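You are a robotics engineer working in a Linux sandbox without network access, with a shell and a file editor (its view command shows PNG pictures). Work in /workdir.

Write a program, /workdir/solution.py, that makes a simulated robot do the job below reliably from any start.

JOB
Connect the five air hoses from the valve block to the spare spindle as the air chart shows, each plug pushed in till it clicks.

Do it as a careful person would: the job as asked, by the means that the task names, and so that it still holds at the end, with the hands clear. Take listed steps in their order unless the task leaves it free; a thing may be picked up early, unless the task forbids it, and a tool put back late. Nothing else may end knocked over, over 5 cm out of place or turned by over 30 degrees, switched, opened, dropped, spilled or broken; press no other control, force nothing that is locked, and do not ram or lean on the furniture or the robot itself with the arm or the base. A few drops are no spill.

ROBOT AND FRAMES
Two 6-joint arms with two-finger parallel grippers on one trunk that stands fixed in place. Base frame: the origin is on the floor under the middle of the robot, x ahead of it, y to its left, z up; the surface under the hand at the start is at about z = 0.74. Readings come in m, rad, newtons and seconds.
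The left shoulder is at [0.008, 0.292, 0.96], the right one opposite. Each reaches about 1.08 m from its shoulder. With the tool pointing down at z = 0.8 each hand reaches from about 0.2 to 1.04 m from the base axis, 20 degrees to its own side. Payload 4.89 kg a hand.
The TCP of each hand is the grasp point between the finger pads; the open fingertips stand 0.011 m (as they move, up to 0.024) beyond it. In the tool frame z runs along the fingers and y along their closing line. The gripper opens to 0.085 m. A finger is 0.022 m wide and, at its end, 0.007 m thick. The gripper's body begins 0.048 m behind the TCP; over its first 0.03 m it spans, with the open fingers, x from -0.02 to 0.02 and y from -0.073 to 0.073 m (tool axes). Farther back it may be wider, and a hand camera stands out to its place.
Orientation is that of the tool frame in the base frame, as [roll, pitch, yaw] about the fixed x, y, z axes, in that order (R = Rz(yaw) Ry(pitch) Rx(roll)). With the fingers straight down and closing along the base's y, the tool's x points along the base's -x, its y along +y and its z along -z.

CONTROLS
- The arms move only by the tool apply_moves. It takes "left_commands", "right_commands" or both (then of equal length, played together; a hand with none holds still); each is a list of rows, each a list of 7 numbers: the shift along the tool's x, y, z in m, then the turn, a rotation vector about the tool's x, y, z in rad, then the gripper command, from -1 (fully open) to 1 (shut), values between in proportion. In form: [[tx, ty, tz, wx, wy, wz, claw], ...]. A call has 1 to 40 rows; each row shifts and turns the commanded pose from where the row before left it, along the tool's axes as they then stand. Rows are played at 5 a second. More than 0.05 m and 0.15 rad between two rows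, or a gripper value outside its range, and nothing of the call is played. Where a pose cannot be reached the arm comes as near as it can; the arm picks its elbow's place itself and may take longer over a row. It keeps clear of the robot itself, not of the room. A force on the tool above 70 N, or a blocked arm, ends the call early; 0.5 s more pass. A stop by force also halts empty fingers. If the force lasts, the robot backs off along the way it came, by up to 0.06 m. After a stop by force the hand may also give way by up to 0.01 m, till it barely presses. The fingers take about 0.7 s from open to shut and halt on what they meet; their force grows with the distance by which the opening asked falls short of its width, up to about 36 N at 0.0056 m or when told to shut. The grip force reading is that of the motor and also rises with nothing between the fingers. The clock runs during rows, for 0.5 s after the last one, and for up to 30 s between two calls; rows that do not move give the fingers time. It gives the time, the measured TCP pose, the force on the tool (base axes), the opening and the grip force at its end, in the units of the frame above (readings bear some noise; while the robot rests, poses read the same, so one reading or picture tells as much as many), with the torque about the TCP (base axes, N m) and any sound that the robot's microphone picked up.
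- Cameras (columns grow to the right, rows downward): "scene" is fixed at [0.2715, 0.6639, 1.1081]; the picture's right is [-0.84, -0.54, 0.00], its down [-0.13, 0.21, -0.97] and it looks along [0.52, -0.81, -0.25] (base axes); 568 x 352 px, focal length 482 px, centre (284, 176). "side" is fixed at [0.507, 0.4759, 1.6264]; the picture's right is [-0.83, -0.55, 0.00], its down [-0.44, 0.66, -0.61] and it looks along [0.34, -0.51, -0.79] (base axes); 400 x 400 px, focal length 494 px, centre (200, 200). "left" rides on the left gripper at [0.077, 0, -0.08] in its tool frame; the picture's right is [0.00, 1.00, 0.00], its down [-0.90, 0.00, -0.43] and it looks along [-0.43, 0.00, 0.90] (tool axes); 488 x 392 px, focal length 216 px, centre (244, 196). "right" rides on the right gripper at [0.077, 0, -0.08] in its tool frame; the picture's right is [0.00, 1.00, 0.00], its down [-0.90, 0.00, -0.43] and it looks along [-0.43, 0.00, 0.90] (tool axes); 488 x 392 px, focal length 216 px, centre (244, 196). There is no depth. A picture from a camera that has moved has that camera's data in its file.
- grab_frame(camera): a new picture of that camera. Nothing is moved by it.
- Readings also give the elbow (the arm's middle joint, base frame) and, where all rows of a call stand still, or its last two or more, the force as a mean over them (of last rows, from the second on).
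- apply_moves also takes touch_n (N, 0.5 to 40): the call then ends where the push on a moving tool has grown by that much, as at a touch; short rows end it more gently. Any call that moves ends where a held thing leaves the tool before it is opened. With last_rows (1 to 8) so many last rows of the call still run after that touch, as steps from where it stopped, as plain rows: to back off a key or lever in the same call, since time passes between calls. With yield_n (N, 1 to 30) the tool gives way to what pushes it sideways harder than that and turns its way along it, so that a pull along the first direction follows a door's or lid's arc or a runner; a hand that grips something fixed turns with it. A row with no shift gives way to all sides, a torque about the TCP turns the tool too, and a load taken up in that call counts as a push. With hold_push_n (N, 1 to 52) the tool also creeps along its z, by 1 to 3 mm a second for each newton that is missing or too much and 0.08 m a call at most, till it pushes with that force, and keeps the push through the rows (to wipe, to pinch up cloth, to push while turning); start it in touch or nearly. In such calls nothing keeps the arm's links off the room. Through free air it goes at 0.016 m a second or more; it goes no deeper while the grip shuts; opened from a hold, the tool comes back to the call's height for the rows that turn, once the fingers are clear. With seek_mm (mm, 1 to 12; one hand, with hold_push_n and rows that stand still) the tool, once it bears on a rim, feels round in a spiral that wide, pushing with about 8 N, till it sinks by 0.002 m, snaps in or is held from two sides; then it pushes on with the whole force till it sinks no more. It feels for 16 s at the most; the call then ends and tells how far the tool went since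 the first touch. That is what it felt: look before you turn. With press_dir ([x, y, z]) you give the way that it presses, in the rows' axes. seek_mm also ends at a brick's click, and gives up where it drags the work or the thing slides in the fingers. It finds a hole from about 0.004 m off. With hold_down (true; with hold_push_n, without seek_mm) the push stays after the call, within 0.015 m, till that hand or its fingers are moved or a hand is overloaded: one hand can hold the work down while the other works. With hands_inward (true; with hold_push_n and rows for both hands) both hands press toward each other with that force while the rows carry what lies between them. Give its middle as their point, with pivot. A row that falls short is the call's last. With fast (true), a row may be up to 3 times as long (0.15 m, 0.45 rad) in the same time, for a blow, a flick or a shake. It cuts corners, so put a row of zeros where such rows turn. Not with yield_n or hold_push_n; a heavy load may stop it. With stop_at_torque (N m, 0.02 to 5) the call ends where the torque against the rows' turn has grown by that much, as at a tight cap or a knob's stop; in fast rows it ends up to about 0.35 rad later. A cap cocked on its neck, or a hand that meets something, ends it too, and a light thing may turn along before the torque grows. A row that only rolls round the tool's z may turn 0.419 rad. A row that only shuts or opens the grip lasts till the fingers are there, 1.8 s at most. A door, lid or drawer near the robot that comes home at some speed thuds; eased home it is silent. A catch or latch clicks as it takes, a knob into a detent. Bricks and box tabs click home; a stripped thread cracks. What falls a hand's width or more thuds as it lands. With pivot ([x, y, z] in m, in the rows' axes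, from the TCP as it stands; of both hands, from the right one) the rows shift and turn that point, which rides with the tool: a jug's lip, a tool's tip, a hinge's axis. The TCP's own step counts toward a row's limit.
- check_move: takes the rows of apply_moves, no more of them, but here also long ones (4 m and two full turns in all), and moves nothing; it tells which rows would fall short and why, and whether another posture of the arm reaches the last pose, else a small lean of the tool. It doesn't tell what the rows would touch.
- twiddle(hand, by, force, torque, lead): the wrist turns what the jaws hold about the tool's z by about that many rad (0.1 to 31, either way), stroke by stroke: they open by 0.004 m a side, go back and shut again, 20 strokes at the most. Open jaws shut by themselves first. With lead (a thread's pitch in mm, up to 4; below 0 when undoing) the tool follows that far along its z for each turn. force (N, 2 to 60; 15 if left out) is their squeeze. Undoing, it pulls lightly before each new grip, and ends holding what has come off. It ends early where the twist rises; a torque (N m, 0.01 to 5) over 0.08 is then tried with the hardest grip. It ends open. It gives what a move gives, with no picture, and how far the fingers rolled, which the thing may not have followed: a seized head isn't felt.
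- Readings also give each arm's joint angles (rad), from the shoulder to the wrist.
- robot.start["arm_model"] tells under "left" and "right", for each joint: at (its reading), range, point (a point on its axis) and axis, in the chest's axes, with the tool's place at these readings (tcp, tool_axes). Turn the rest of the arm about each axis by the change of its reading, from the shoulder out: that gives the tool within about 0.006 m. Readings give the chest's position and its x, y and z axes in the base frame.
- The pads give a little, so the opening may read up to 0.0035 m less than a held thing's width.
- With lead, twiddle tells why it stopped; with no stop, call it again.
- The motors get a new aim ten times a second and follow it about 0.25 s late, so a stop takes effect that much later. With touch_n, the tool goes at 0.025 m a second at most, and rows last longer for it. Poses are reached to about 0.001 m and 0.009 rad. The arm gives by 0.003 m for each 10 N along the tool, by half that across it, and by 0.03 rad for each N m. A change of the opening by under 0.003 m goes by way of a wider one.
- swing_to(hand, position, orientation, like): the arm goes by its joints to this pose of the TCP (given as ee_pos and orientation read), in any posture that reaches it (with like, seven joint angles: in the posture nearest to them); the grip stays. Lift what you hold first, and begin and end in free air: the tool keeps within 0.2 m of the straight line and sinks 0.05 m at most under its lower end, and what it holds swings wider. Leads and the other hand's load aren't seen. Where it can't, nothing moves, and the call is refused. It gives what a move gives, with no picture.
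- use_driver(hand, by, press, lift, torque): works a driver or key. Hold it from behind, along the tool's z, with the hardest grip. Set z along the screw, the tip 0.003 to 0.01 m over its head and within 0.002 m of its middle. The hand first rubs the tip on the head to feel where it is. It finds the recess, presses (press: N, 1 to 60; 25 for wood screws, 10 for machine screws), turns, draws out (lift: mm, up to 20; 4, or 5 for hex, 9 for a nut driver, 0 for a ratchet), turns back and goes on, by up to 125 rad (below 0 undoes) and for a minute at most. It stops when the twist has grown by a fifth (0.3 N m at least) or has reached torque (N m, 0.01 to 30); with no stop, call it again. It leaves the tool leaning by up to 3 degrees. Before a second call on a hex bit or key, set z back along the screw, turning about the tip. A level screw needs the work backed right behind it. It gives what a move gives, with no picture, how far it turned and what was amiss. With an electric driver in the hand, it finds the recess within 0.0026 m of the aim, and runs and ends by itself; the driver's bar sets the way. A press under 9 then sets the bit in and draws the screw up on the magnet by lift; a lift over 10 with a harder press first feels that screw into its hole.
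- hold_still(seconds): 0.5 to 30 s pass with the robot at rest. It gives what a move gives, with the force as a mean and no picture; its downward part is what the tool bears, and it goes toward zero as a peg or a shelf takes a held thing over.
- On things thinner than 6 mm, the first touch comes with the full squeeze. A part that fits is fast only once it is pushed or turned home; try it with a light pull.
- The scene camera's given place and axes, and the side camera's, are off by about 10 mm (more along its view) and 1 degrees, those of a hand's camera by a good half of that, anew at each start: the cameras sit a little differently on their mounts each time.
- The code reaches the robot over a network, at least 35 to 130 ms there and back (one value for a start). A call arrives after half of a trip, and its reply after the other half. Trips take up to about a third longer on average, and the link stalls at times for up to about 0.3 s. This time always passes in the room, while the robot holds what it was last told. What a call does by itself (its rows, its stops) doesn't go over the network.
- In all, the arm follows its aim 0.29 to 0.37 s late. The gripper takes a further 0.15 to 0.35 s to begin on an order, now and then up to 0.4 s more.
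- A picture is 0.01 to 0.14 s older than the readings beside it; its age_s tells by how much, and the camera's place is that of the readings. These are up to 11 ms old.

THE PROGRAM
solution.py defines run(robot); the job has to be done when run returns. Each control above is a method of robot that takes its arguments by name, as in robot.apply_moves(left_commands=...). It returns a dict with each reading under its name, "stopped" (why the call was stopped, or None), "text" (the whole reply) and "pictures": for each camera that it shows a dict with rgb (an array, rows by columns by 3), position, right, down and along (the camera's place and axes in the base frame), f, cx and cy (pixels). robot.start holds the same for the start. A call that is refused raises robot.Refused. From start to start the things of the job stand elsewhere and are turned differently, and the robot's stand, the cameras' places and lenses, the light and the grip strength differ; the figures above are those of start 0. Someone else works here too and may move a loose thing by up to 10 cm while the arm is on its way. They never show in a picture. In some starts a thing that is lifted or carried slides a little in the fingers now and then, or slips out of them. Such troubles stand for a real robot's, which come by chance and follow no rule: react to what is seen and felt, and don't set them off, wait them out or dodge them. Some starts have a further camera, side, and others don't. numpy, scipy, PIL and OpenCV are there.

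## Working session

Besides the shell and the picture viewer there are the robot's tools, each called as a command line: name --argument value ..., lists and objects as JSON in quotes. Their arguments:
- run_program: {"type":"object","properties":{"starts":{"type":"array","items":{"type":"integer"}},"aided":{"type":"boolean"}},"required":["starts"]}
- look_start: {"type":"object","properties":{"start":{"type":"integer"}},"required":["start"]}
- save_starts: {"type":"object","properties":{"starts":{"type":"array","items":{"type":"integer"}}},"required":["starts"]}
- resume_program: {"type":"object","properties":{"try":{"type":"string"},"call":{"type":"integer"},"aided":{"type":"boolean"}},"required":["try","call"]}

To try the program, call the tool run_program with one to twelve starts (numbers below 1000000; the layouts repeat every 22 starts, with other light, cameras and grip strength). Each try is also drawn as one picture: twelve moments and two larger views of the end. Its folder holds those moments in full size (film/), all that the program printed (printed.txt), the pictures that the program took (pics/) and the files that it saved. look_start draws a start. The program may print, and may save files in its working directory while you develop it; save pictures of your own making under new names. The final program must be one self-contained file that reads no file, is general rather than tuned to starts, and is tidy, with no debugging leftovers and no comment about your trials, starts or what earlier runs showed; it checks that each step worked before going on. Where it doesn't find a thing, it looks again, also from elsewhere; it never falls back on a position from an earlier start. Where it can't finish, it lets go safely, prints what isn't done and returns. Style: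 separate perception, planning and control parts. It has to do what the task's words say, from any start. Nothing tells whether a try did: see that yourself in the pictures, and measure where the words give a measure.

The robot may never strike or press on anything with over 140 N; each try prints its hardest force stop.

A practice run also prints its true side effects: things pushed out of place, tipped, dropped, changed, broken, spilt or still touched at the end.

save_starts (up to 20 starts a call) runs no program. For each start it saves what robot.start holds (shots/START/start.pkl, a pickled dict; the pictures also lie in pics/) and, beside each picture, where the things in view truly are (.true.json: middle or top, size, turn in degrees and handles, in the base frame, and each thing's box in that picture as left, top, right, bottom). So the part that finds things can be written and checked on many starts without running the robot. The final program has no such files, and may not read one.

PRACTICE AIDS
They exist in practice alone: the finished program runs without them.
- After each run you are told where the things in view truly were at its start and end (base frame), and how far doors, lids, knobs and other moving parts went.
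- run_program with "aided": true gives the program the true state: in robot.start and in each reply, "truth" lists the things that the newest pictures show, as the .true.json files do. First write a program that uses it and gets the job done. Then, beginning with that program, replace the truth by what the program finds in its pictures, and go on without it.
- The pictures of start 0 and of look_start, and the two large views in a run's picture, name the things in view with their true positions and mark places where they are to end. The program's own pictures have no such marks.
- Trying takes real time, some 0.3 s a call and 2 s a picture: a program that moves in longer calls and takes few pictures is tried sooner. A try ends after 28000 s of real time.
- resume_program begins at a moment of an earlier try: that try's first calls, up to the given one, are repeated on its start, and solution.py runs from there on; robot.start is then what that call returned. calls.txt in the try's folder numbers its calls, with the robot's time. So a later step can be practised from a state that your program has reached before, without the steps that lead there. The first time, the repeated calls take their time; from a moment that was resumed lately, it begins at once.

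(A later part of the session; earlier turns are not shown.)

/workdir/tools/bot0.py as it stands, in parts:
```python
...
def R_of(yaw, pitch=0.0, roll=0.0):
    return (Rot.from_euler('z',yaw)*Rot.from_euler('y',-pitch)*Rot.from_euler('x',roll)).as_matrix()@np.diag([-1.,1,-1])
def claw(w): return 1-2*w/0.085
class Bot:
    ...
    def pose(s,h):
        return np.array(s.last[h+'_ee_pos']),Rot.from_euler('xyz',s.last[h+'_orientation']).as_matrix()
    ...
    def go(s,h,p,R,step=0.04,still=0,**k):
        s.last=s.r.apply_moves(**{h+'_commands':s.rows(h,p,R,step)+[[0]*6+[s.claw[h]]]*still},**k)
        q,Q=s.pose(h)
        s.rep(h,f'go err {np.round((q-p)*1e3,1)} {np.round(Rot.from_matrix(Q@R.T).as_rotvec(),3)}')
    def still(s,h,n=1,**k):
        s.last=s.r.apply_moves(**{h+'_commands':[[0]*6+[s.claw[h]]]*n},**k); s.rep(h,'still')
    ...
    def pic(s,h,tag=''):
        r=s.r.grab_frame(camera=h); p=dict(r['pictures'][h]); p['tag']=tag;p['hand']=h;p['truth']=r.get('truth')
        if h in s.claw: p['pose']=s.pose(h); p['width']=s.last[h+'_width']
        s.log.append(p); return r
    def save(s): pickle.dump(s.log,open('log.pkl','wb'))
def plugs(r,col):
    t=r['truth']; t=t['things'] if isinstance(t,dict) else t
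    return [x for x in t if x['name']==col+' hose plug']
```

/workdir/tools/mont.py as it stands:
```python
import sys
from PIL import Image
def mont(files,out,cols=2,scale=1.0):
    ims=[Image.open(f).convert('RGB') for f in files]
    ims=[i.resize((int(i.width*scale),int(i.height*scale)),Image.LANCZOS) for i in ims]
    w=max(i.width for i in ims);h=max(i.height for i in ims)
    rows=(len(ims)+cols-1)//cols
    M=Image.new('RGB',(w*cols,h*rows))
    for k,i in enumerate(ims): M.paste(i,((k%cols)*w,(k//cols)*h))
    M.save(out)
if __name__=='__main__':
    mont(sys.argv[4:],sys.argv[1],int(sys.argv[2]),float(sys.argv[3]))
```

```bash
cd /workdir; head -22 runs/005_start3/printed.txt | cut -c1-330; python3 tools/mont.py v/a.png 3 1.35 $(ls runs/005_start3/pics/*.png | tail -n +5); cat runs/005_start3/calls.txt | tr '\n' ';'
```

```text
go err [ 0.7 -0.7 -0.9] [ 0.003  0.002 -0.   ] left [0.8117 0.2343 0.8291] w 0.0322 0.1 F [-0.2, -0.1, -0.9] T [-0.02, 0.03, -0.03] None 3.3 []
still left [0.8115 0.2343 0.8291] w 0.0322 0.0 F [0.4, -0.4, -0.8] T [0.0, 0.07, 0.0] None 4.5 []
go err [-0.4 -1.6 -1.5] [-0.004 -0.002 -0.002] left [0.8106 0.2334 0.7735] w 0.0322 0.0 F [0.6, 0.5, 0.1] T [0.04, 0.01, 0.02] None 5.8 []
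go err [ 0.2 -0.6  8.2] [-0.004 -0.001 -0.   ] left [0.8112 0.2344 0.7632] w 0.0322 0.0 F [-0.3, -0.1, 0.1] T [0.03, 0.05, -0.02] stopped in row 1 (left hand): the force on the tool changed by as much as was asked; the commanded pose now lies on the row's line, as far along as the tool got 7.4 ["stopped in row 1 (left hand): the
still left [0.8112 0.2343 0.7633] w 0.0322 0.0 F [-0.3, 1.1, -0.2] T [-0.02, -0.01, 0.02] None 8.7 []
go err [-0.4  1.1  0. ] [ 0.005  0.002 -0.   ] left [0.8106 0.2361 0.7653] w 0.0322 0.0 F [-1.1, -0.4, -0.1] T [0.02, -0.01, -0.01] None 10.0 []
still left [0.8106 0.2361 0.7652] w 0.0155 30.1 F [-0.3, 0.4, -0.2] T [0.02, -0.02, 0.01] None 11.6 []
go err [-0.9 -0.7  3. ] [-0.002 -0.    -0.   ] left [0.7901 0.2343 0.823 ] w 0.0155 30.0 F [-0.6, -0.4, -0.5] T [-0.01, 0.01, 0.01] None 13.2 []
go err [0.9 1.6 0.1] [-0.002 -0.     0.007] left [0.8009 0.0866 0.8201] w 0.0155 29.8 F [-0.3, -1.0, -1.5] T [0.0, 0.0, 0.02] None 17.0 []
[{'name': 'yellow hose plug', 'centre': [0.802, 0.086, 0.803], 'size': [0.016, 0.016, 0.053], 'yaw': -89.0, 'tilt': 90, 'foot_top_z': [0.793, 0.812]}, {'name': 'yellow hose plug', 'centre': [0.803, -0.442, 0.748], 'size': [0.016, 0.016, 0.053], 'yaw': 172.0, 'tilt': 90, 'foot_top_z': [0.737, 0.759]}]
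go err [ 0.   0.4 -0.4] [ 0.    -0.    -0.002] left [0.835  0.0854 0.7988] w 0.0155 29.9 F [-0.4, -0.6, -0.2] T [-0.02, 0.01, 0.0] None 18.7 []
[{'name': 'yellow hose plug', 'centre': [0.836, 0.085, 0.782], 'size': [0.016, 0.016, 0.053], 'yaw': -89.0, 'tilt': 90, 'foot_top_z': [0.772, 0.791]}, {'name': 'yellow hose plug', 'centre': [0.805, -0.442, 0.748], 'size': [0.016, 0.016, 0.053], 'yaw': 171.0, 'tilt': 90, 'foot_top_z': [0.738, 0.758]}]
 left [0.8434 0.0859 0.7986] w 0.0155 29.8 F [0.2, 0.3, -0.5] T [-0.03, -0.02, -0.01] None 20.1 []
 left [0.8454 0.0856 0.7983] w 0.0155 29.6 F [-0.1, 0.0, -0.8] T [-0.04, -0.01, -0.02] None 21.4 []
 left [0.8478 0.0852 0.7982] w 0.0155 30.2 F [0.0, 1.1, -0.3] T [0.01, 0.0, 0.01] None 22.7 []
 left [0.8487 0.0847 0.7978] w 0.0155 30.0 F [0.1, 0.0, -0.6] T [0.01, -0.02, 0.02] None 24.0 []
 left [0.8516 0.0851 0.7992] w 0.0155 29.7 F [-0.6, -1.6, 2.4] T [-0.01, -0.07, -0.01] None 25.4 []
 left [0.8534 0.085  0.7995] w 0.0155 29.9 F [-3.4, -0.3, 2.8] T [-0.01, 0.0, 0.01] None 26.7 []
 left [0.8537 0.0852 0.7994] w 0.0155 30.0 F [-4.6, -0.3, 3.6] T [0.0, -0.02, -0.01] None 28.0 []
 left [0.8556 0.0853 0.7992] w 0.0155 29.9 F [-2.6, -1.9, 3.2] T [-0.01, 0.0, -0.03] None 29.3 []
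 left [0.8573 0.0852 0.7992] w 0.0155 29.6 F [-6.5, -0.8, 5.2] T [0.01, -0.07, -0.01] None 30.6 []
 left [0.8583 0.0847 0.7994] w 0.0155 29.4 F [-9.4, 1.7, 4.5] T [0.01, 0.02, -0.01] None 31.9 []
1 3.3 s apply_moves;2 3.4 s grab_frame;3 4.5 s apply_moves;4 5.8 s apply_moves;5 5.9 s grab_frame;6 7.4 s apply_moves;7 8.7 s apply_moves;8 10.0 s apply_moves;9 10.1 s grab_frame;10 11.6 s apply_moves;11 11.7 s grab_frame;12 13.2 s apply_moves;13 13.3 s grab_frame;14 17.0 s apply_moves;15 17.1 s grab_frame;16 17.2 s grab_frame;17 18.7 s apply_moves;18 18.8 s grab_frame;19 20.1 s apply_moves;20 21.4 s apply_moves;21 22.7 s apply_moves;22 24.0 s apply_moves;23 25.4 s apply_moves;24 26.7 s apply_moves;25 28.0 s apply_moves;26 29.3 s apply_moves;27 30.6 s apply_moves;28 31.9 s apply_moves;29 33.3 s apply_moves;30 34.6 s apply_moves;31 35.9 s apply_moves;32 37.2 s apply_moves;33 38.5 s apply_moves;34 38.6 s grab_frame;35 39.9 s apply_moves;36 41.2 s apply_moves;37 42.5 s apply_moves;38 43.9 s apply_moves;39 45.2 s apply_moves;40 46.9 s apply_moves;41 48.0 s apply_moves;42 48.1 s grab_frame;
```

View /workdir/v/a.png

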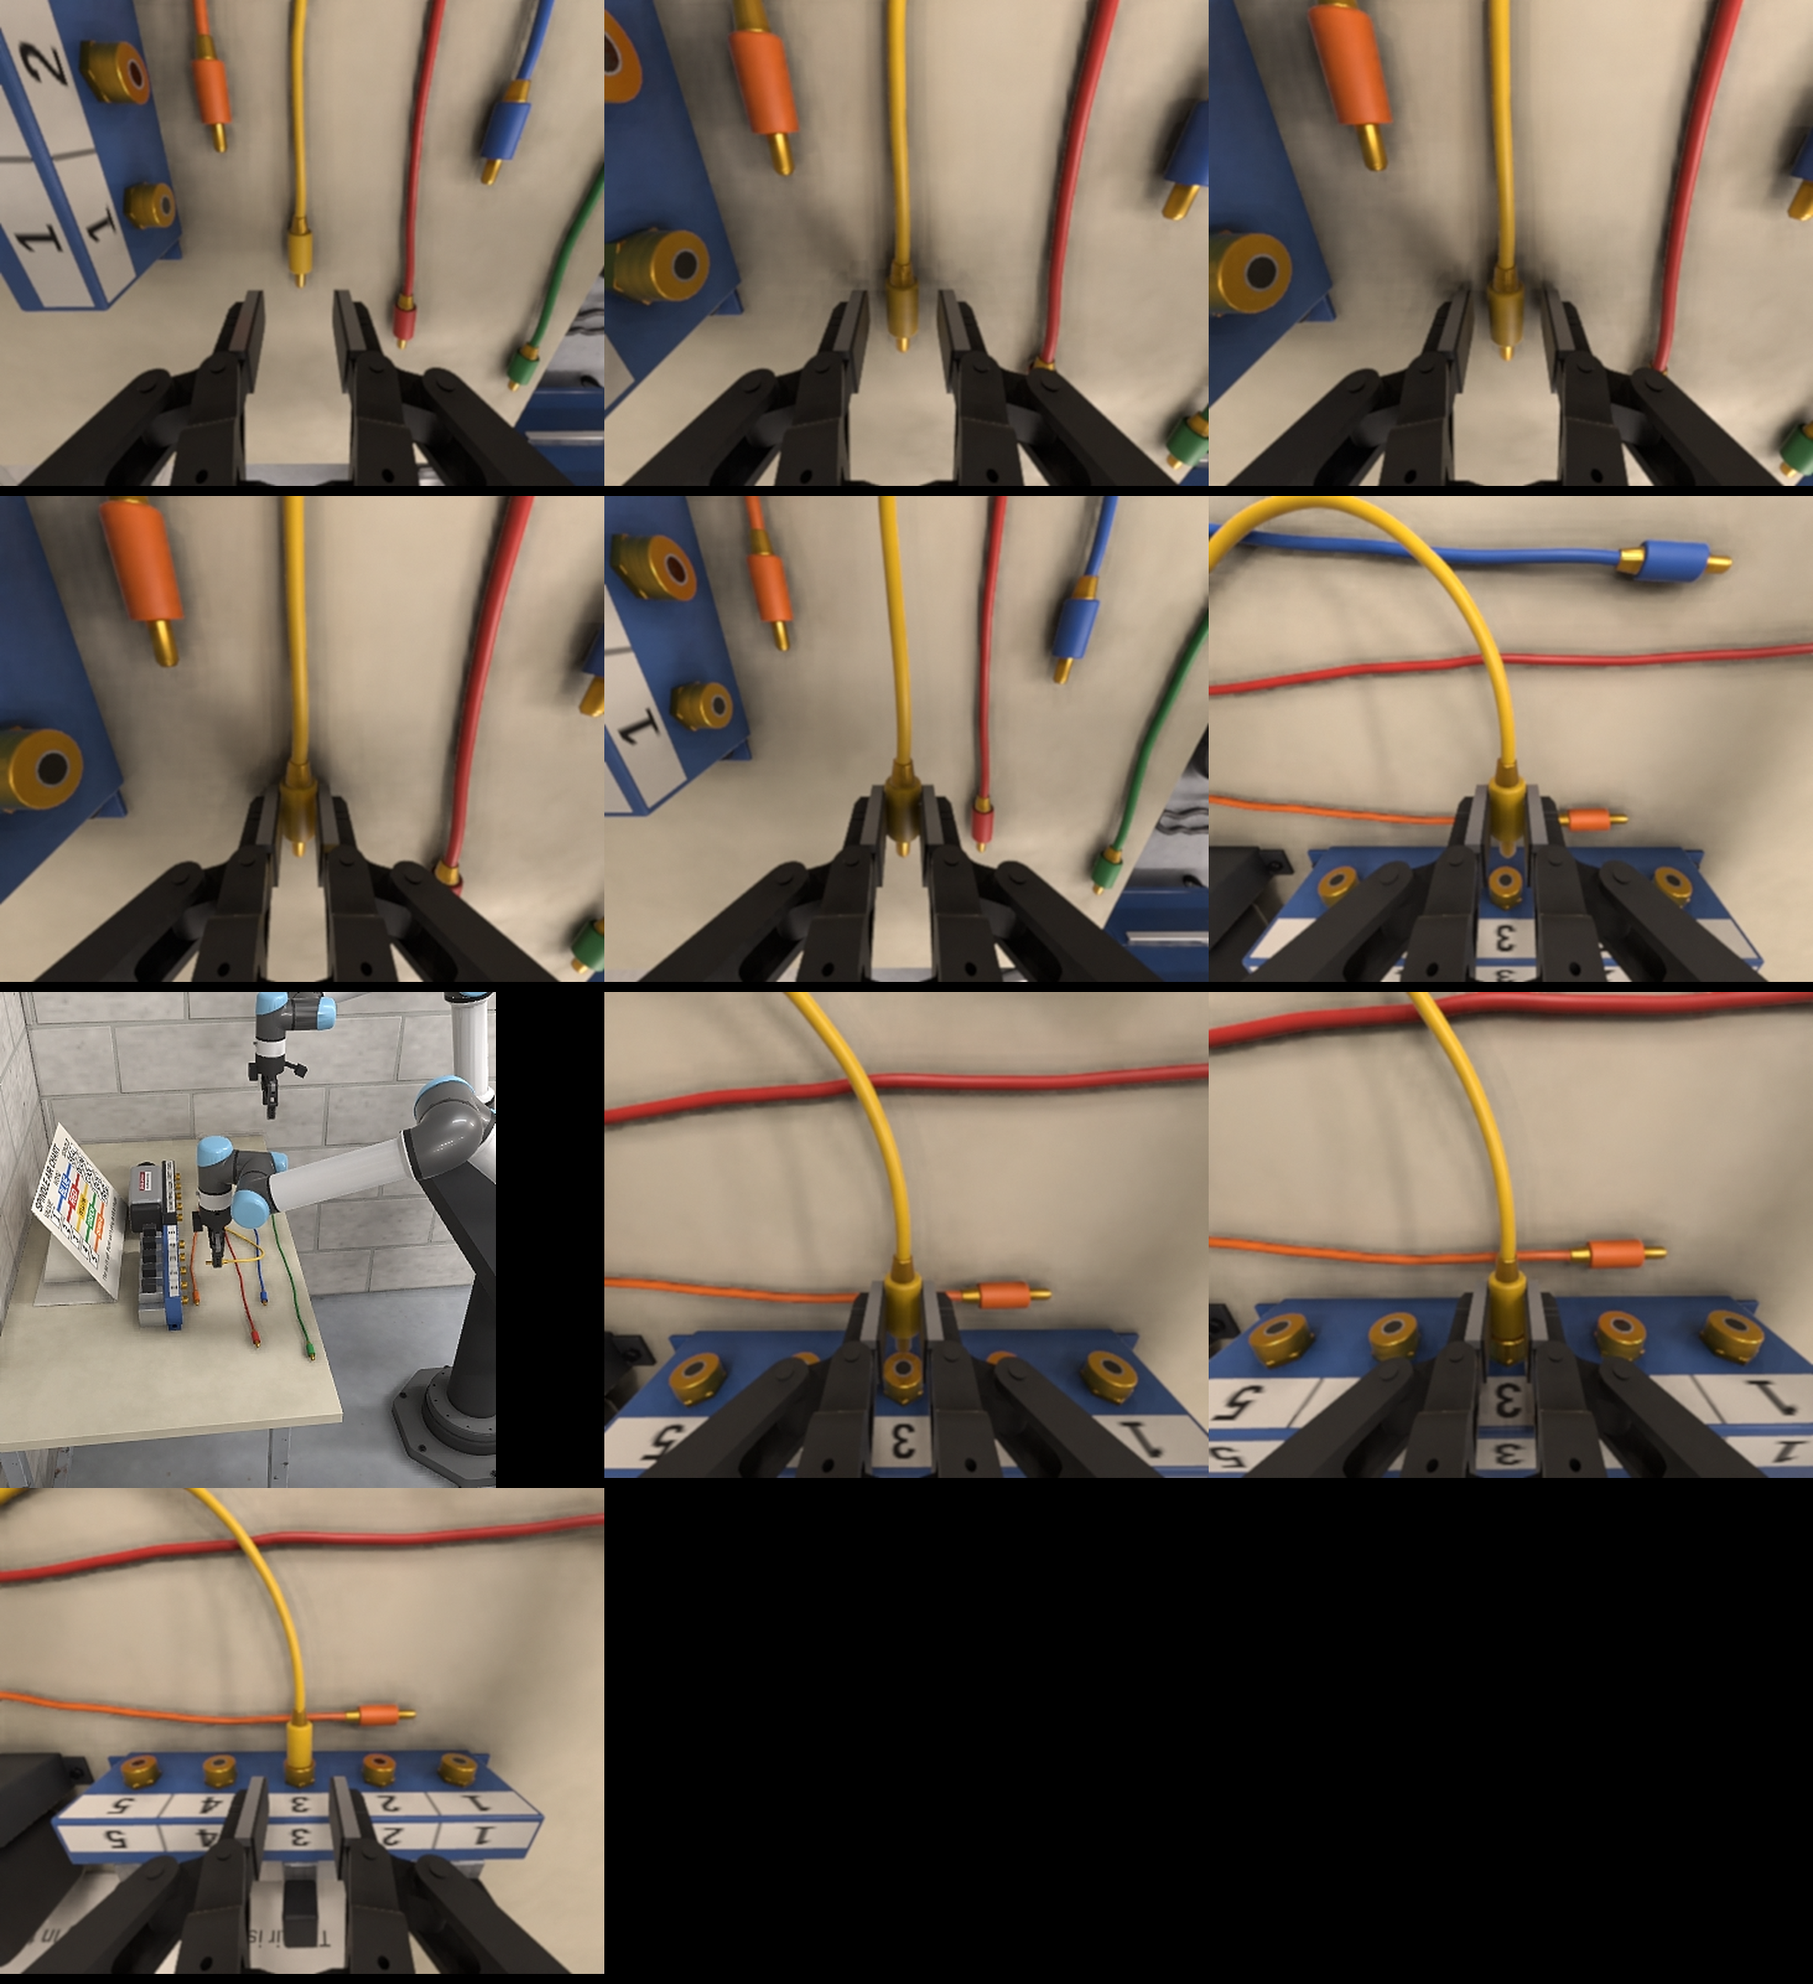

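save_starts --starts '[22,23,24,25,26,27,28,29,30,31,32,33,34,35,36,37,38,39,40,41]'

```text
shots/22: start.pkl, pics/000_scene.true.json, pics/000_right.true.json, pics/000_left.true.json, pics/000_side.true.json
shots/23: start.pkl, pics/000_scene.true.json, pics/000_right.true.json, pics/000_left.true.json, pics/000_side.true.json
shots/24: start.pkl, pics/000_scene.true.json, pics/000_right.true.json, pics/000_left.true.json, pics/000_side.true.json
shots/25: start.pkl, pics/000_scene.true.json, pics/000_right.true.json, pics/000_left.true.json, pics/000_side.true.json
shots/26: start.pkl, pics/000_scene.true.json, pics/000_right.true.json, pics/000_left.true.json, pics/000_side.true.json
shots/27: start.pkl, pics/000_scene.true.json, pics/000_right.true.json, pics/000_left.true.json, pics/000_side.true.json
shots/28: start.pkl, pics/000_scene.true.json, pics/000_right.true.json, pics/000_left.true.json, pics/000_side.true.json
shots/29: start.pkl, pics/000_scene.true.json, pics/000_right.true.json, pics/000_left.true.json, pics/000_side.true.json
shots/30: start.pkl, pics/000_scene.true.json, pics/000_right.true.json, pics/000_left.true.json, pics/000_side.true.json
shots/31: start.pkl, pics/000_scene.true.json, pics/000_right.true.json, pics/000_left.true.json, pics/000_side.true.json
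shots/32: start.pkl, pics/000_scene.true.json, pics/000_right.true.json, pics/000_left.true.json, pics/000_side.true.json
shots/33: start.pkl, pics/000_scene.true.json, pics/000_right.true.json, pics/000_left.true.json, pics/000_side.true.json
shots/34: start.pkl, pics/000_scene.true.json, pics/000_right.true.json, pics/000_left.true.json, pics/000_side.true.json
shots/35: start.pkl, pics/000_scene.true.json, pics/000_right.true.json, pics/000_left.true.json, pics/000_side.true.json
shots/36: start.pkl, pics/000_scene.true.json, pics/000_right.true.json, pics/000_left.true.json, pics/000_side.true.json
shots/37: start.pkl, pics/000_scene.true.json, pics/000_right.true.json, pics/000_left.true.json, pics/000_side.true.json
shots/38: start.pkl, pics/000_scene.true.json, pics/000_right.true.json, pics/000_left.true.json, pics/000_side.true.json
shots/39: start.pkl, pics/000_scene.true.json, pics/000_right.true.json, pics/000_left.true.json, pics/000_side.true.json
shots/40: start.pkl, pics/000_scene.true.json, pics/000_right.true.json, pics/000_left.true.json, pics/000_side.true.json
shots/41: start.pkl, pics/000_scene.true.json, pics/000_right.true.json, pics/000_left.true.json, pics/000_side.true.json
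```

```bash
cd /workdir; python3 - <<'E'
from PIL import Image
import numpy as np
ims=[]
for s in range(0,42):
    for h in ['right','left'][s%2:s%2+1]:
        ims.append(np.array(Image.open(f'shots/{s}/pics/000_{h}.png').convert('RGB'))[120:330,80:410])
rows=[np.hstack(ims[i:i+6]) for i in range(0,42,6)]
Image.fromarray(np.vstack(rows)).save('v/a.png')
E
```

```text
(no output)
```

View /workdir/v/a.png

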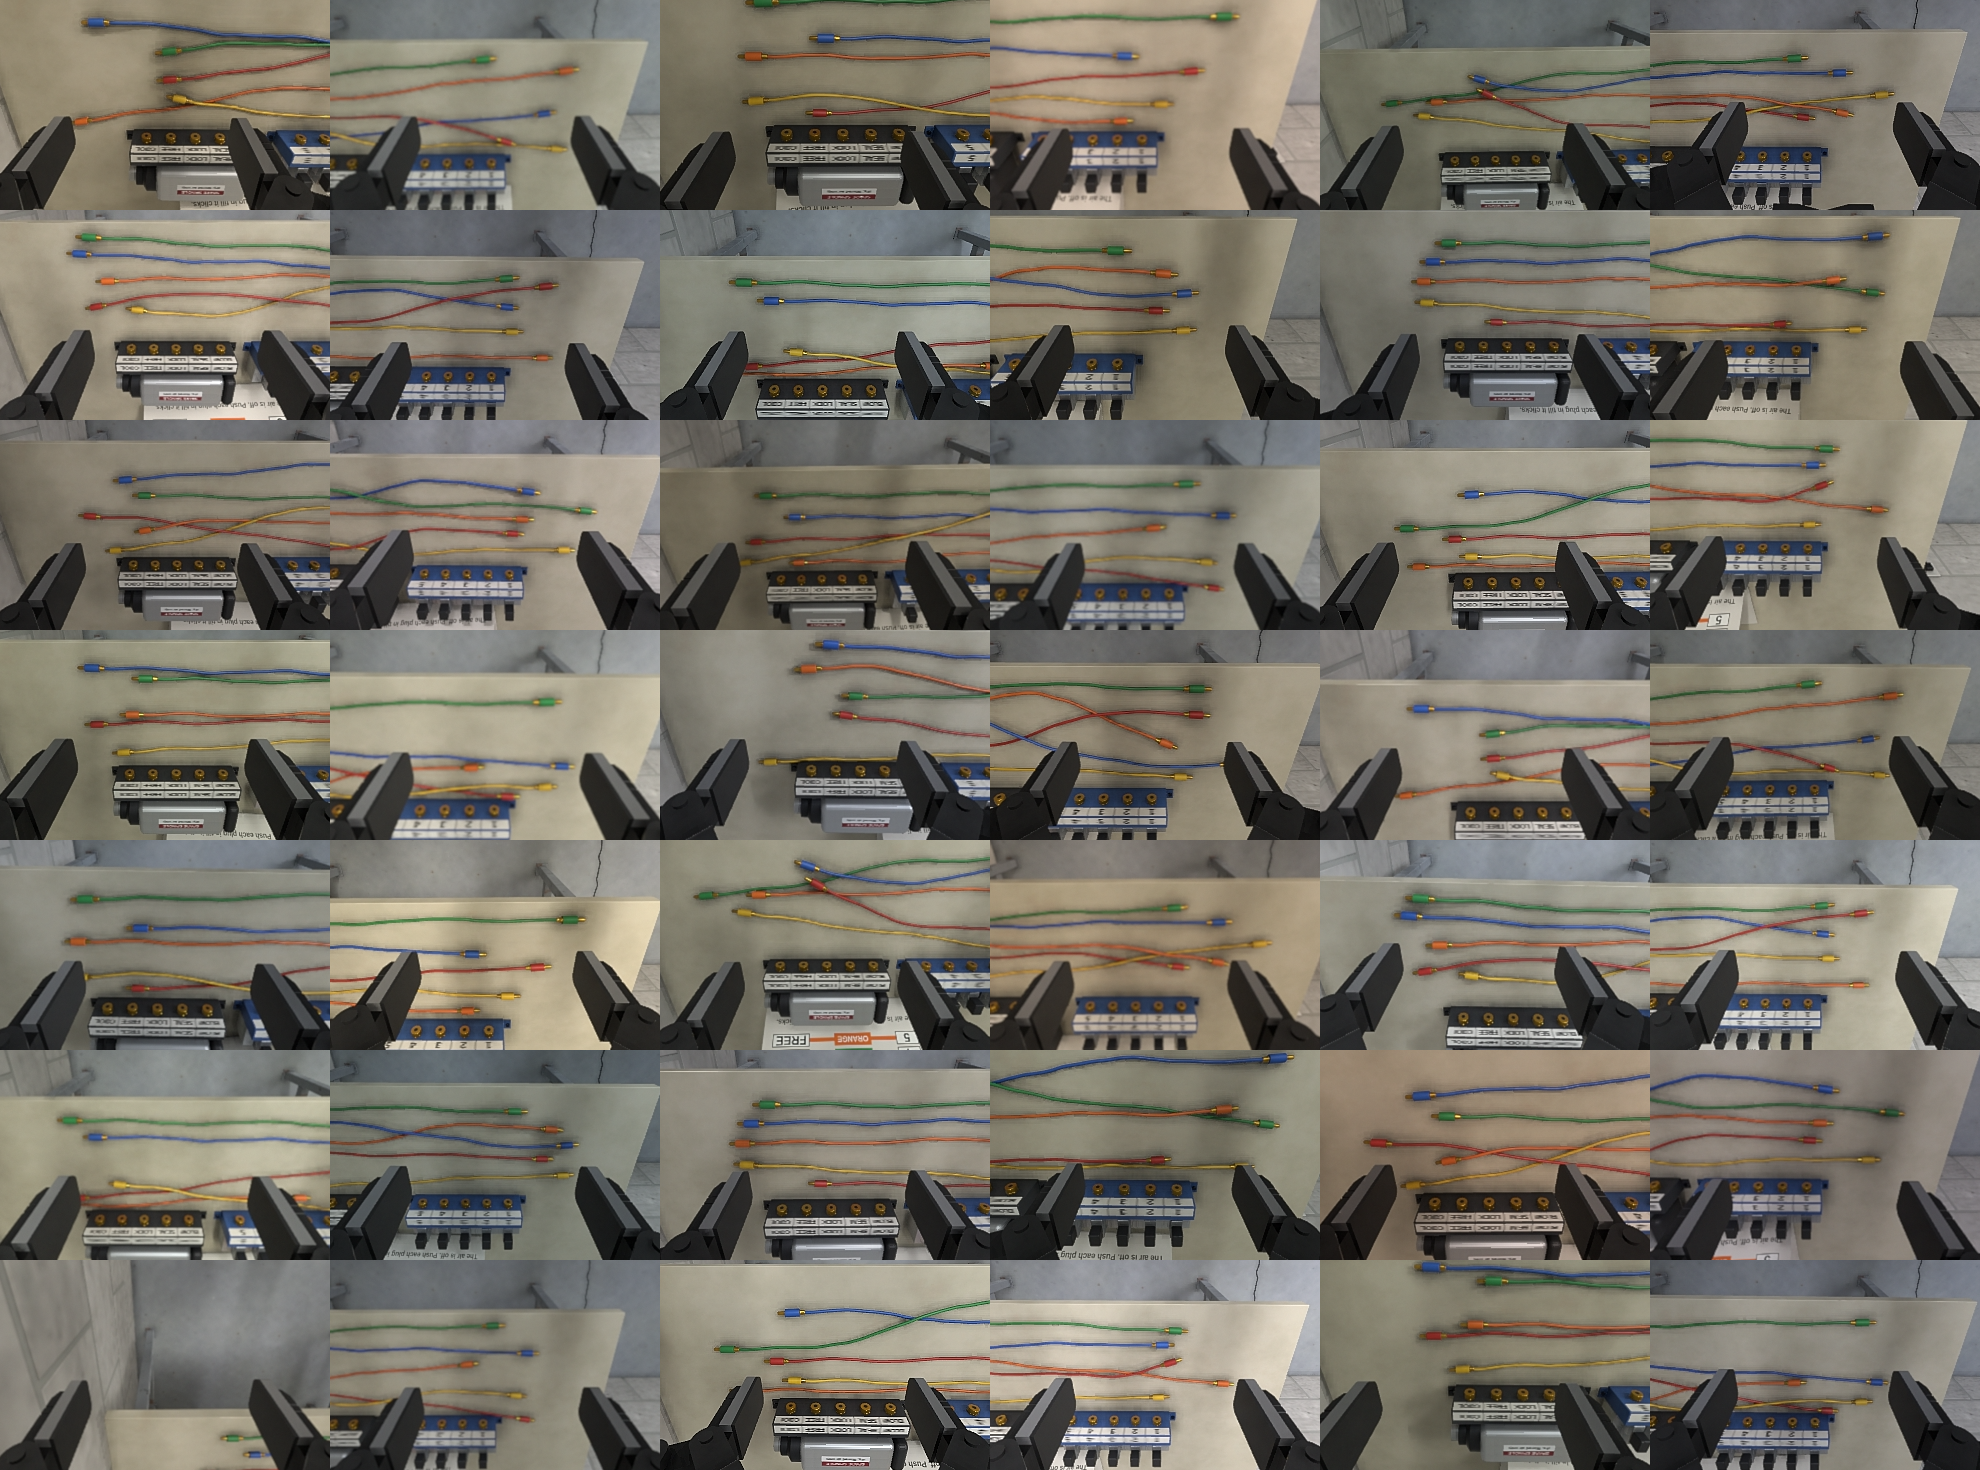

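```bash
cd /workdir; python3 - <<'E'
import pickle,json,glob,numpy as np
for s in range(22,42):
    d=pickle.load(open(f'shots/{s}/start.pkl','rb'))
    t=json.load(open(f'shots/{s}/pics/000_scene.true.json'))
    print(s,d['left_ee_pos'],d['left_orientation'],d['right_ee_pos'],d['right_orientation'],d['chest position'],list(d['pictures']),d['pictures']['left']['f'],[x['centre'] for x in t['things'] if x['name']=='green hose plug'])
E
```

```text
22 [0.5555, 0.0739, 1.0481] [-3.142, 0.0, 3.141] [0.5288, -0.4351, 1.0405] [-3.141, 0.0, 3.141] [-0.0001, 0.0, 0.9601] ['scene', 'right', 'left', 'side'] 216.4 [[0.765, 0.237, 0.748], [0.693, -0.417, 0.748]]
23 [0.5448, 0.132, 1.0863] [3.142, 0.0, 3.141] [0.6033, -0.4243, 1.0853] [-3.141, 0.0, 3.141] [-0.0001, -0.0, 0.96] ['scene', 'right', 'left', 'side'] 216.4 [[0.624, 0.131, 0.748], [0.691, -0.533, 0.748]]
24 [0.6185, 0.2301, 1.1037] [3.141, 0.0, 3.142] [0.5734, -0.2399, 1.0451] [3.141, 0.0, 3.142] [-0.0001, 0.0001, 0.9601] ['scene', 'right', 'left', 'side'] 216.4 [[0.625, 0.277, 0.748], [0.643, -0.39, 0.748]]
25 [0.5194, 0.2105, 1.0237] [-3.142, 0.0, -3.141] [0.5202, -0.2081, 1.1203] [3.14, 0.0, -3.141] [0.0001, 0.0001, 0.9601] ['scene', 'right', 'left', 'side'] 216.4 [[0.623, 0.349, 0.748], [0.629, -0.318, 0.748]]
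26 [0.6041, 0.212, 1.0361] [3.141, 0.0, 3.141] [0.6386, -0.2181, 1.1038] [-3.142, 0.0, -3.142] [-0.0, 0.0, 0.9601] ['scene', 'right', 'left', 'side'] 216.4 [[0.633, 0.196, 0.748], [0.721, -0.463, 0.748]]
27 [0.5456, 0.1292, 1.0709] [3.142, 0.0, -3.141] [0.5956, -0.2515, 1.0531] [-3.141, 0.0, 3.142] [0.0001, -0.0001, 0.9601] ['scene', 'right', 'left', 'side'] 216.4 [[0.642, 0.173, 0.748], [0.68, -0.493, 0.748]]
28 [0.5198, 0.2099, 1.1258] [3.142, 0.0, 3.142] [0.5505, -0.2264, 1.0237] [-3.142, 0.0, -3.141] [0.0001, -0.0, 0.9598] ['scene', 'right', 'left', 'side'] 216.4 [[0.653, 0.328, 0.748], [0.619, -0.338, 0.748]]
29 [0.5203, 0.2086, 1.1003] [3.141, 0.0, -3.141] [0.5917, -0.3618, 1.077] [-3.138, 0.002, -3.141] [0.0, 0.0, 0.9599] ['scene', 'right', 'left', 'side'] 216.4 [[0.628, 0.226, 0.748], [0.632, -0.441, 0.748]]
30 [0.5509, 0.241, 1.045] [-3.142, 0.0, 3.142] [0.5215, -0.2047, 1.0847] [-3.141, 0.0, -3.142] [0.0001, -0.0001, 0.9599] ['scene', 'right', 'left', 'side'] 216.4 [[0.643, 0.264, 0.748], [0.631, -0.403, 0.748]]
31 [0.5387, 0.1553, 1.1145] [-3.141, 0.0, -3.141] [0.4875, -0.2762, 1.1235] [3.14, 0.0, 3.142] [0.0001, 0.0001, 0.96] ['scene', 'right', 'left', 'side'] 216.4 [[0.645, 0.204, 0.748], [0.633, -0.463, 0.748]]
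32 [0.5447, 0.1328, 1.1055] [3.141, 0.0, 3.141] [0.5932, -0.2727, 1.0524] [3.141, 0.0, 3.141] [-0.0001, 0.0001, 0.9598] ['scene', 'right', 'left', 'side'] 216.4 [[0.654, 0.288, 0.748], [0.651, -0.379, 0.748]]
33 [0.6535, 0.1964, 1.0427] [3.142, 0.0, -3.141] [0.6557, -0.3481, 1.0483] [-3.141, 0.0, 3.142] [-0.0002, -0.0001, 0.9601] ['scene', 'right', 'left', 'side'] 216.4 [[0.747, 0.413, 0.748], [0.649, -0.246, 0.748]]
34 [0.5401, 0.1499, 1.1183] [3.141, 0.0, -3.141] [0.6286, -0.3223, 1.0252] [3.141, 0.0, -3.141] [0.0, -0.0002, 0.9601] ['scene', 'right', 'left', 'side'] 216.4 [[0.722, 0.283, 0.748], [0.707, -0.384, 0.748]]
35 [0.6284, 0.2085, 1.0865] [-3.141, 0.0, -3.141] [0.5051, -0.2424, 1.1187] [3.14, 0.0, -3.141] [-0.0, -0.0001, 0.9601] ['scene', 'right', 'left', 'side'] 216.4 [[0.715, 0.368, 0.748], [0.649, -0.292, 0.748]]
36 [0.5415, 0.1447, 1.0539] [-3.142, 0.0, -3.141] [0.2818, -0.5445, 1.0358] [-3.142, 0.0, -3.141] [0.0, -0.0001, 0.96] ['scene', 'right', 'left', 'side'] 216.4 [[0.652, 0.284, 0.748], [0.649, -0.383, 0.748]]
37 [0.5123, 0.2272, 1.1169] [3.141, 0.0, -3.141] [0.6478, -0.3131, 1.0512] [3.141, 0.0, -3.141] [-0.0, 0.0, 0.96] ['scene', 'right', 'left', 'side'] 216.4 [[0.617, 0.222, 0.748], [0.636, -0.445, 0.748]]
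38 [0.5142, 0.2232, 1.1307] [3.141, 0.0, -3.141] [0.6226, -0.2802, 1.0505] [3.141, 0.0, 3.141] [0.0001, 0.0, 0.9601] ['scene', 'right', 'left', 'side'] 216.4 [[0.634, 0.156, 0.748], [0.756, -0.494, 0.748]]
39 [0.5288, 0.1854, 1.1039] [3.142, 0.0, 3.141] [0.6463, -0.3107, 1.0933] [-3.141, 0.0, 3.141] [0.0, 0.0001, 0.9599] ['scene', 'right', 'left', 'side'] 216.4 [[0.648, 0.233, 0.748], [0.618, -0.433, 0.748]]
40 [0.5342, 0.1701, 1.1253] [3.141, 0.0, 3.142] [0.6559, -0.3444, 1.057] [-3.141, 0.0, -3.142] [0.0, -0.0, 0.9601] ['scene', 'right', 'left', 'side'] 216.4 [[0.671, 0.344, 0.748], [0.661, -0.323, 0.748]]
41 [0.5432, 0.1384, 1.0744] [-3.141, 0.0, -3.141] [0.6349, -0.3324, 1.13] [-3.142, 0.0, -3.141] [-0.0, 0.0, 0.96] ['scene', 'right', 'left', 'side'] 216.4 [[0.634, 0.239, 0.748], [0.652, -0.428, 0.748]]
```

```bash
cd /workdir; cat tools/bot0.py > solution.py; cat >> solution.py <<'E'
def run(robot):
    b=Bot(robot); h='left'; b.claw[h]=1.
    R=R_of(0)
    for dy,dz in [(0.002,0),(0.003,0),(0.004,0),(0,0.002),(0,0.003),(0,-0.003),(0.006,0)]:
        print('OFFSET',dy,dz)
        for i in range(2): b.go(h,[0.843,0.085+dy,0.7995+dz],R)
        b.go(h,b.pose(h)[0]+[0.013,0,0],R,step=0.0015,touch_n=7)
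        print([ (p['centre'],p['yaw'],p['tilt']) for p in plugs(b.pic(h),'yellow')][0])
    b.go(h,[0.843,0.085+0.004,0.7995+0.002],R);b.go(h,[0.846,0.085+0.004,0.7995+0.002],R)
    b.still(h,5,hold_push_n=25,seek_mm=7,press_dir=[-1,0,0])
    print([ (p['centre'],p['yaw'],p['tilt']) for p in plugs(b.pic(h),'yellow')][0])
    b.still(h,3)
    b.go(h,b.pose(h)[0]+[-0.008,0,0],R,step=0.002,touch_n=8)
    b.still(h,3)
    b.save()
E
```

```text
(no output)
```

resume_program --try "runs/005_start3" --call 17 --aided true

```text
start 3: the program ran to its end; ended at 61 s after 35 calls; force stops 0; side effects: air yellow plug a is still touched; picture: runs/007_start3/film.png
truly, at the start (base frame, m): green air hose middle [0.627, 0.015, 0.744]; green hose plug middle [0.623, 0.349, 0.748], turned 2.0 degrees; green hose plug middle [0.629, -0.318, 0.748], turned 180.0 degrees; blue air hose middle [0.685, -0.157, 0.744]; blue hose plug middle [0.699, 0.165, 0.748], turned 149.0 degrees; blue hose plug middle [0.672, -0.478, 0.748], turned 6.0 degrees; orange air hose middle [0.824, -0.184, 0.745]; orange hose plug middle [0.856, 0.146, 0.748], turned 3.0 degrees; orange hose plug middle [0.766, -0.511, 0.748], turned 174.0 degrees; red air hose middle [0.754, -0.023, 0.744]; red hose plug middle [0.732, 0.297, 0.748], turned 5.0 degrees; red hose plug middle [0.751, -0.343, 0.748], turned 171.0 degrees; yellow air hose middle [0.806, -0.095, 0.744]; yellow hose plug middle [0.811, 0.237, 0.748], turned 1.0 degrees; yellow hose plug middle [0.805, -0.428, 0.748], turned 174.0 degrees
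truly, at the end (base frame, m): green air hose middle [0.627, 0.015, 0.744]; green hose plug middle [0.623, 0.349, 0.748], turned 2.0 degrees; green hose plug middle [0.629, -0.318, 0.748], turned 180.0 degrees; blue air hose middle [0.685, -0.157, 0.744]; blue hose plug middle [0.7, 0.164, 0.748], turned 177.0 degrees; blue hose plug middle [0.673, -0.478, 0.748], turned -1.0 degrees; orange air hose middle [0.827, -0.185, 0.745]; orange hose plug middle [0.856, 0.146, 0.748], turned 3.0 degrees; orange hose plug middle [0.765, -0.512, 0.748], turned 168.0 degrees; red air hose middle [0.752, -0.023, 0.744]; red hose plug middle [0.734, 0.298, 0.748], turned -177.0 degrees; red hose plug middle [0.754, -0.344, 0.748], turned -5.0 degrees; yellow air hose middle [0.773, -0.131, 0.751]; yellow hose plug middle [0.864, 0.085, 0.781], turned -76.0 degrees; yellow hose plug middle [0.805, -0.44, 0.748], turned 171.0 degrees; air chart middle [1.13, -0.078, 0.873], turned -91.0 degrees
4 -0.     0.007] left [0.8433 0.0857 0.7967] w 0.0155 29.8 F [0.2, 0.5, 1.3] T [0.0, 0.01, 0.02] None 41.0 []
go err [-2.4 -0.4  1.3] [-0.004  0.002 -0.004] left [0.8539 0.0853 0.798 ] w 0.0155 29.7 F [-3.4, -1.2, 2.4] T [-0.01, 0.0, 0.01] None 43.5 []
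([0.856, 0.085, 0.78], -66.0, 94)
OFFSET 0.006 0
go err [ 1.3  0.4 -0.6] [ 0.008 -0.005 -0.004] left [0.8443 0.0914 0.7989] w 0.0155 30.2 F [0.2, -0.5, 0.3] T [0.06, -0.01, -0.01] None 44.5 []
go err [ 0.1  0.1 -1. ] [0.005 0.004 0.006] left [0.8431 0.0911 0.7985] w 0.0155 29.8 F [0.9, -0.6, 0.0] T [-0.01, 0.02, 0.03] None 45.5 []
go err [-9.2 -0.6  0. ] [-0.004  0.001  0.007] left [0.8469 0.0905 0.7985] w 0.0155 30.1 F [-0.7, 0.5, -0.5] T [-0.03, 0.05, -0.01] stopped in row 6 (left hand): the force on the tool changed by as much as was asked; the commanded pose now lies on the row's line, as far along as the tool got 47.3 ["stopped in row 6 (left hand): the force on the tool changed by as much as was asked; the commanded pose now lies on the row's line, as far along as the tool got"]
([0.849, 0.09, 0.781], -66.0, 94)
go err [0.  0.3 0.1] [-0.004  0.    -0.002] left [0.843  0.0893 0.8016] w 0.0155 30.0 F [0.3, 0.0, -0.6] T [0.0, -0.01, -0.02] None 48.4 []
go err [-0.7 -0.   0.1] [ 0.006  0.003 -0.003] left [0.8453 0.089  0.8016] w 0.0155 29.6 F [-0.4, 0.3, -0.5] T [-0.01, -0.01, 0.01] None 49.3 []
still left [0.8635 0.085  0.7999] w 0.0155 29.9 F [-1.8, 0.6, -0.9] T [0.01, 0.01, 0.06] stopped in row 5 (left hand): it sank and bears again, or is held from two sides; the commanded pose is now the measured one 56.7 ['the left tool went since the first touch: [0.0162, -0.0035, -0.0012]', 'heard: snap', 'stopped in row 5 (left hand): it sank and bears again, or is held from two sides; the commanded pose is now the measured one']
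([0.864, 0.085, 0.782], -93.0, 90)
still left [0.8635 0.085  0.7999] w 0.0155 29.3 F [-0.9, 0.3, 0.6] T [0.02, 0.0, 0.03] None 58.1 []
go err [ 7.   0.  -0.8] [-0.001  0.04  -0.006] left [0.8625 0.085  0.7991] w 0.0155 29.9 F [1.5, 0.2, 0.5] T [0.02, 0.0, -0.04] stopped in row 4 (left hand): the force on the tool changed by as much as was asked; the commanded pose now lies on the row's line, as far along as the tool got 59.5 ["stopped in row 4 (left hand): the force on the tool changed by as much as was asked; the commanded pose now lies on the row's line, as far along as the tool got"]
still left [0.8624 0.0849 0.7989] w 0.0155 29.9 F [-0.5, 0.7, 0.0] T [-0.02, 0.08, -0.02] None 60.8 []
```

```bash
cd /workdir; cat runs/006*/printed.txt | sed 's/stopped in row \([0-9]*\) (left hand): the force on the tool changed by as much as was asked; the commanded pose now lies on the row.s line, as far along as the tool got/TOUCH\1/g' | cut -c1-700
```

```text
cat: 'runs/006*/printed.txt': No such file or directory
```

```bash
cd /workdir; cat runs/007*/printed.txt | sed 's/stopped in row \([0-9]*\) (left hand): the force on the tool changed by as much as was asked; the commanded pose now lies on the row.s line, as far along as the tool got/TOUCH\1/g' | cut -c1-200 | head -32; python3 tools/mont.py v/a.png 4 1.0 $(ls runs/007_start3/pics/*left.png | tail -n 8)
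```

```text
OFFSET 0.002 0
go err [-0.2 -0.2 -0.7] [0.    0.005 0.004] left [0.8428 0.0868 0.7988] w 0.0155 29.8 F [0.0, 1.8, -0.4] T [0.0, 0.01, -0.02] None 19.5 []
go err [ 0.5  0.2 -0.5] [ 0.002 -0.005  0.004] left [0.8435 0.0872 0.799 ] w 0.0155 30.0 F [0.7, 0.6, -0.2] T [0.04, 0.0, 0.02] None 20.4 []
go err [-1.8 -1.8  0.8] [-0.004  0.002 -0.006] left [0.8547 0.0854 0.7998] w 0.0155 30.2 F [-3.0, -4.3, -0.9] T [-0.08, 0.05, -0.12] None 22.9 []
([0.856, 0.085, 0.782], -93.0, 90)
OFFSET 0.003 0
go err [ 0.9  1.5 -0.5] [0.004 0.003 0.004] left [0.8439 0.0895 0.799 ] w 0.0155 29.9 F [-0.1, 0.1, 0.7] T [0.03, 0.0, 0.03] None 23.9 []
go err [ 0.2  0.1 -0.5] [-0.004 -0.     0.004] left [0.8432 0.0881 0.799 ] w 0.0155 29.4 F [0.6, -0.1, -0.4] T [0.01, 0.0, -0.01] None 24.9 []
go err [-8.6  0.2 -0.5] [ 0.     0.003 -0.002] left [0.8476 0.0883 0.7985] w 0.0155 30.1 F [-1.0, 0.4, -0.6] T [0.05, 0.01, 0.04] TOUCH7 26.9 ["TOUCH7"]
([0.849, 0.088, 0.781], -93.0, 90)
OFFSET 0.004 0
go err [-0.2  0.3  1. ] [ 0.002 -0.007 -0.002] left [0.8428 0.0893 0.8005] w 0.0155 30.0 F [-0.1, 0.0, 0.0] T [0.01, -0.03, 0.02] None 27.9 []
go err [ 0.1  0.3 -0.2] [-0.001  0.002  0.001] left [0.8431 0.0893 0.7993] w 0.0155 30.5 F [-0.3, 0.6, 0.3] T [0.02, 0.0, 0.04] None 28.8 []
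go err [-8.2 -0.9 -0.6] [-0.     0.007 -0.002] left [0.8479 0.0884 0.7987] w 0.0155 30.1 F [-1.4, -1.0, 0.1] T [0.0, 0.01, 0.0] TOUCH7 30.8 ["TOUCH7"]
([0.849, 0.088, 0.781], -95.0, 89)
OFFSET 0 0.002
go err [ 0.  -0.1  1.4] [ 0.002 -0.002 -0.002] left [0.843  0.0849 0.8029] w 0.0155 30.7 F [0.6, 0.2, -0.1] T [0.0, -0.06, 0.01] None 31.8 []
go err [ 0.1  0.  -0.7] [ 0.002 -0.002 -0.002] left [0.8431 0.085  0.8008] w 0.0155 29.9 F [0.3, -0.2, -0.3] T [0.01, 0.01, 0.0] None 32.7 []
go err [-1.5 -0.2 -1. ] [-0.004  0.002  0.007] left [0.8546 0.0848 0.7998] w 0.0155 29.6 F [-2.4, 0.5, -1.0] T [0.0, 0.06, 0.0] None 35.2 []
([0.856, 0.085, 0.782], -92.0, 90)
OFFSET 0 0.003
go err [ 1.2 -0.1  0.1] [ 0.001 -0.009 -0.002] left [0.8442 0.0849 0.8026] w 0.0155 30.4 F [-0.5, 0.2, 0.6] T [-0.02, -0.01, 0.0] None 36.2 []
go err [ 0.4 -0.2  0.2] [-0.004  0.    -0.002] left [0.8434 0.0848 0.8027] w 0.0155 29.8 F [0.6, -0.1, -0.1] T [0.01, 0.02, -0.02] None 37.1 []
go err [-8.6  0.   0.2] [-0.004  0.002 -0.002] left [0.8478 0.0848 0.8029] w 0.0155 29.7 F [-1.0, 0.1, -0.5] T [-0.01, 0.04, 0.01] TOUCH7 39.1 ["TOUCH7"]
([0.849, 0.085, 0.785], -93.0, 90)
OFFSET 0 -0.003
go err [0.3 0.7 0.4] [ 0.006  0.003 -0.002] left [0.8433 0.0857 0.7969] w 0.0155 30.4 F [-0.9, 0.6, -0.1] T [0.03, 0.0, 0.01] None 40.1 []
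go err [0.3 0.7 0.2] [-0.004 -0.     0.007] left [0.8433 0.0857 0.7967] w 0.0155 29.8 F [0.2, 0.5, 1.3] T [0.0, 0.01, 0.02] None 41.0 []
go err [-2.4 -0.4  1.3] [-0.004  0.002 -0.004] left [0.8539 0.0853 0.798 ] w 0.0155 29.7 F [-3.4, -1.2, 2.4] T [-0.01, 0.0, 0.01] None 43.5 []
([0.856, 0.085, 0.78], -66.0, 94)
OFFSET 0.006 0
go err [ 1.3  0.4 -0.6] [ 0.008 -0.005 -0.004] left [0.8443 0.0914 0.7989] w 0.0155 30.2 F [0.2, -0.5, 0.3] T [0.06, -0.01, -0.01] None 44.5 []
```

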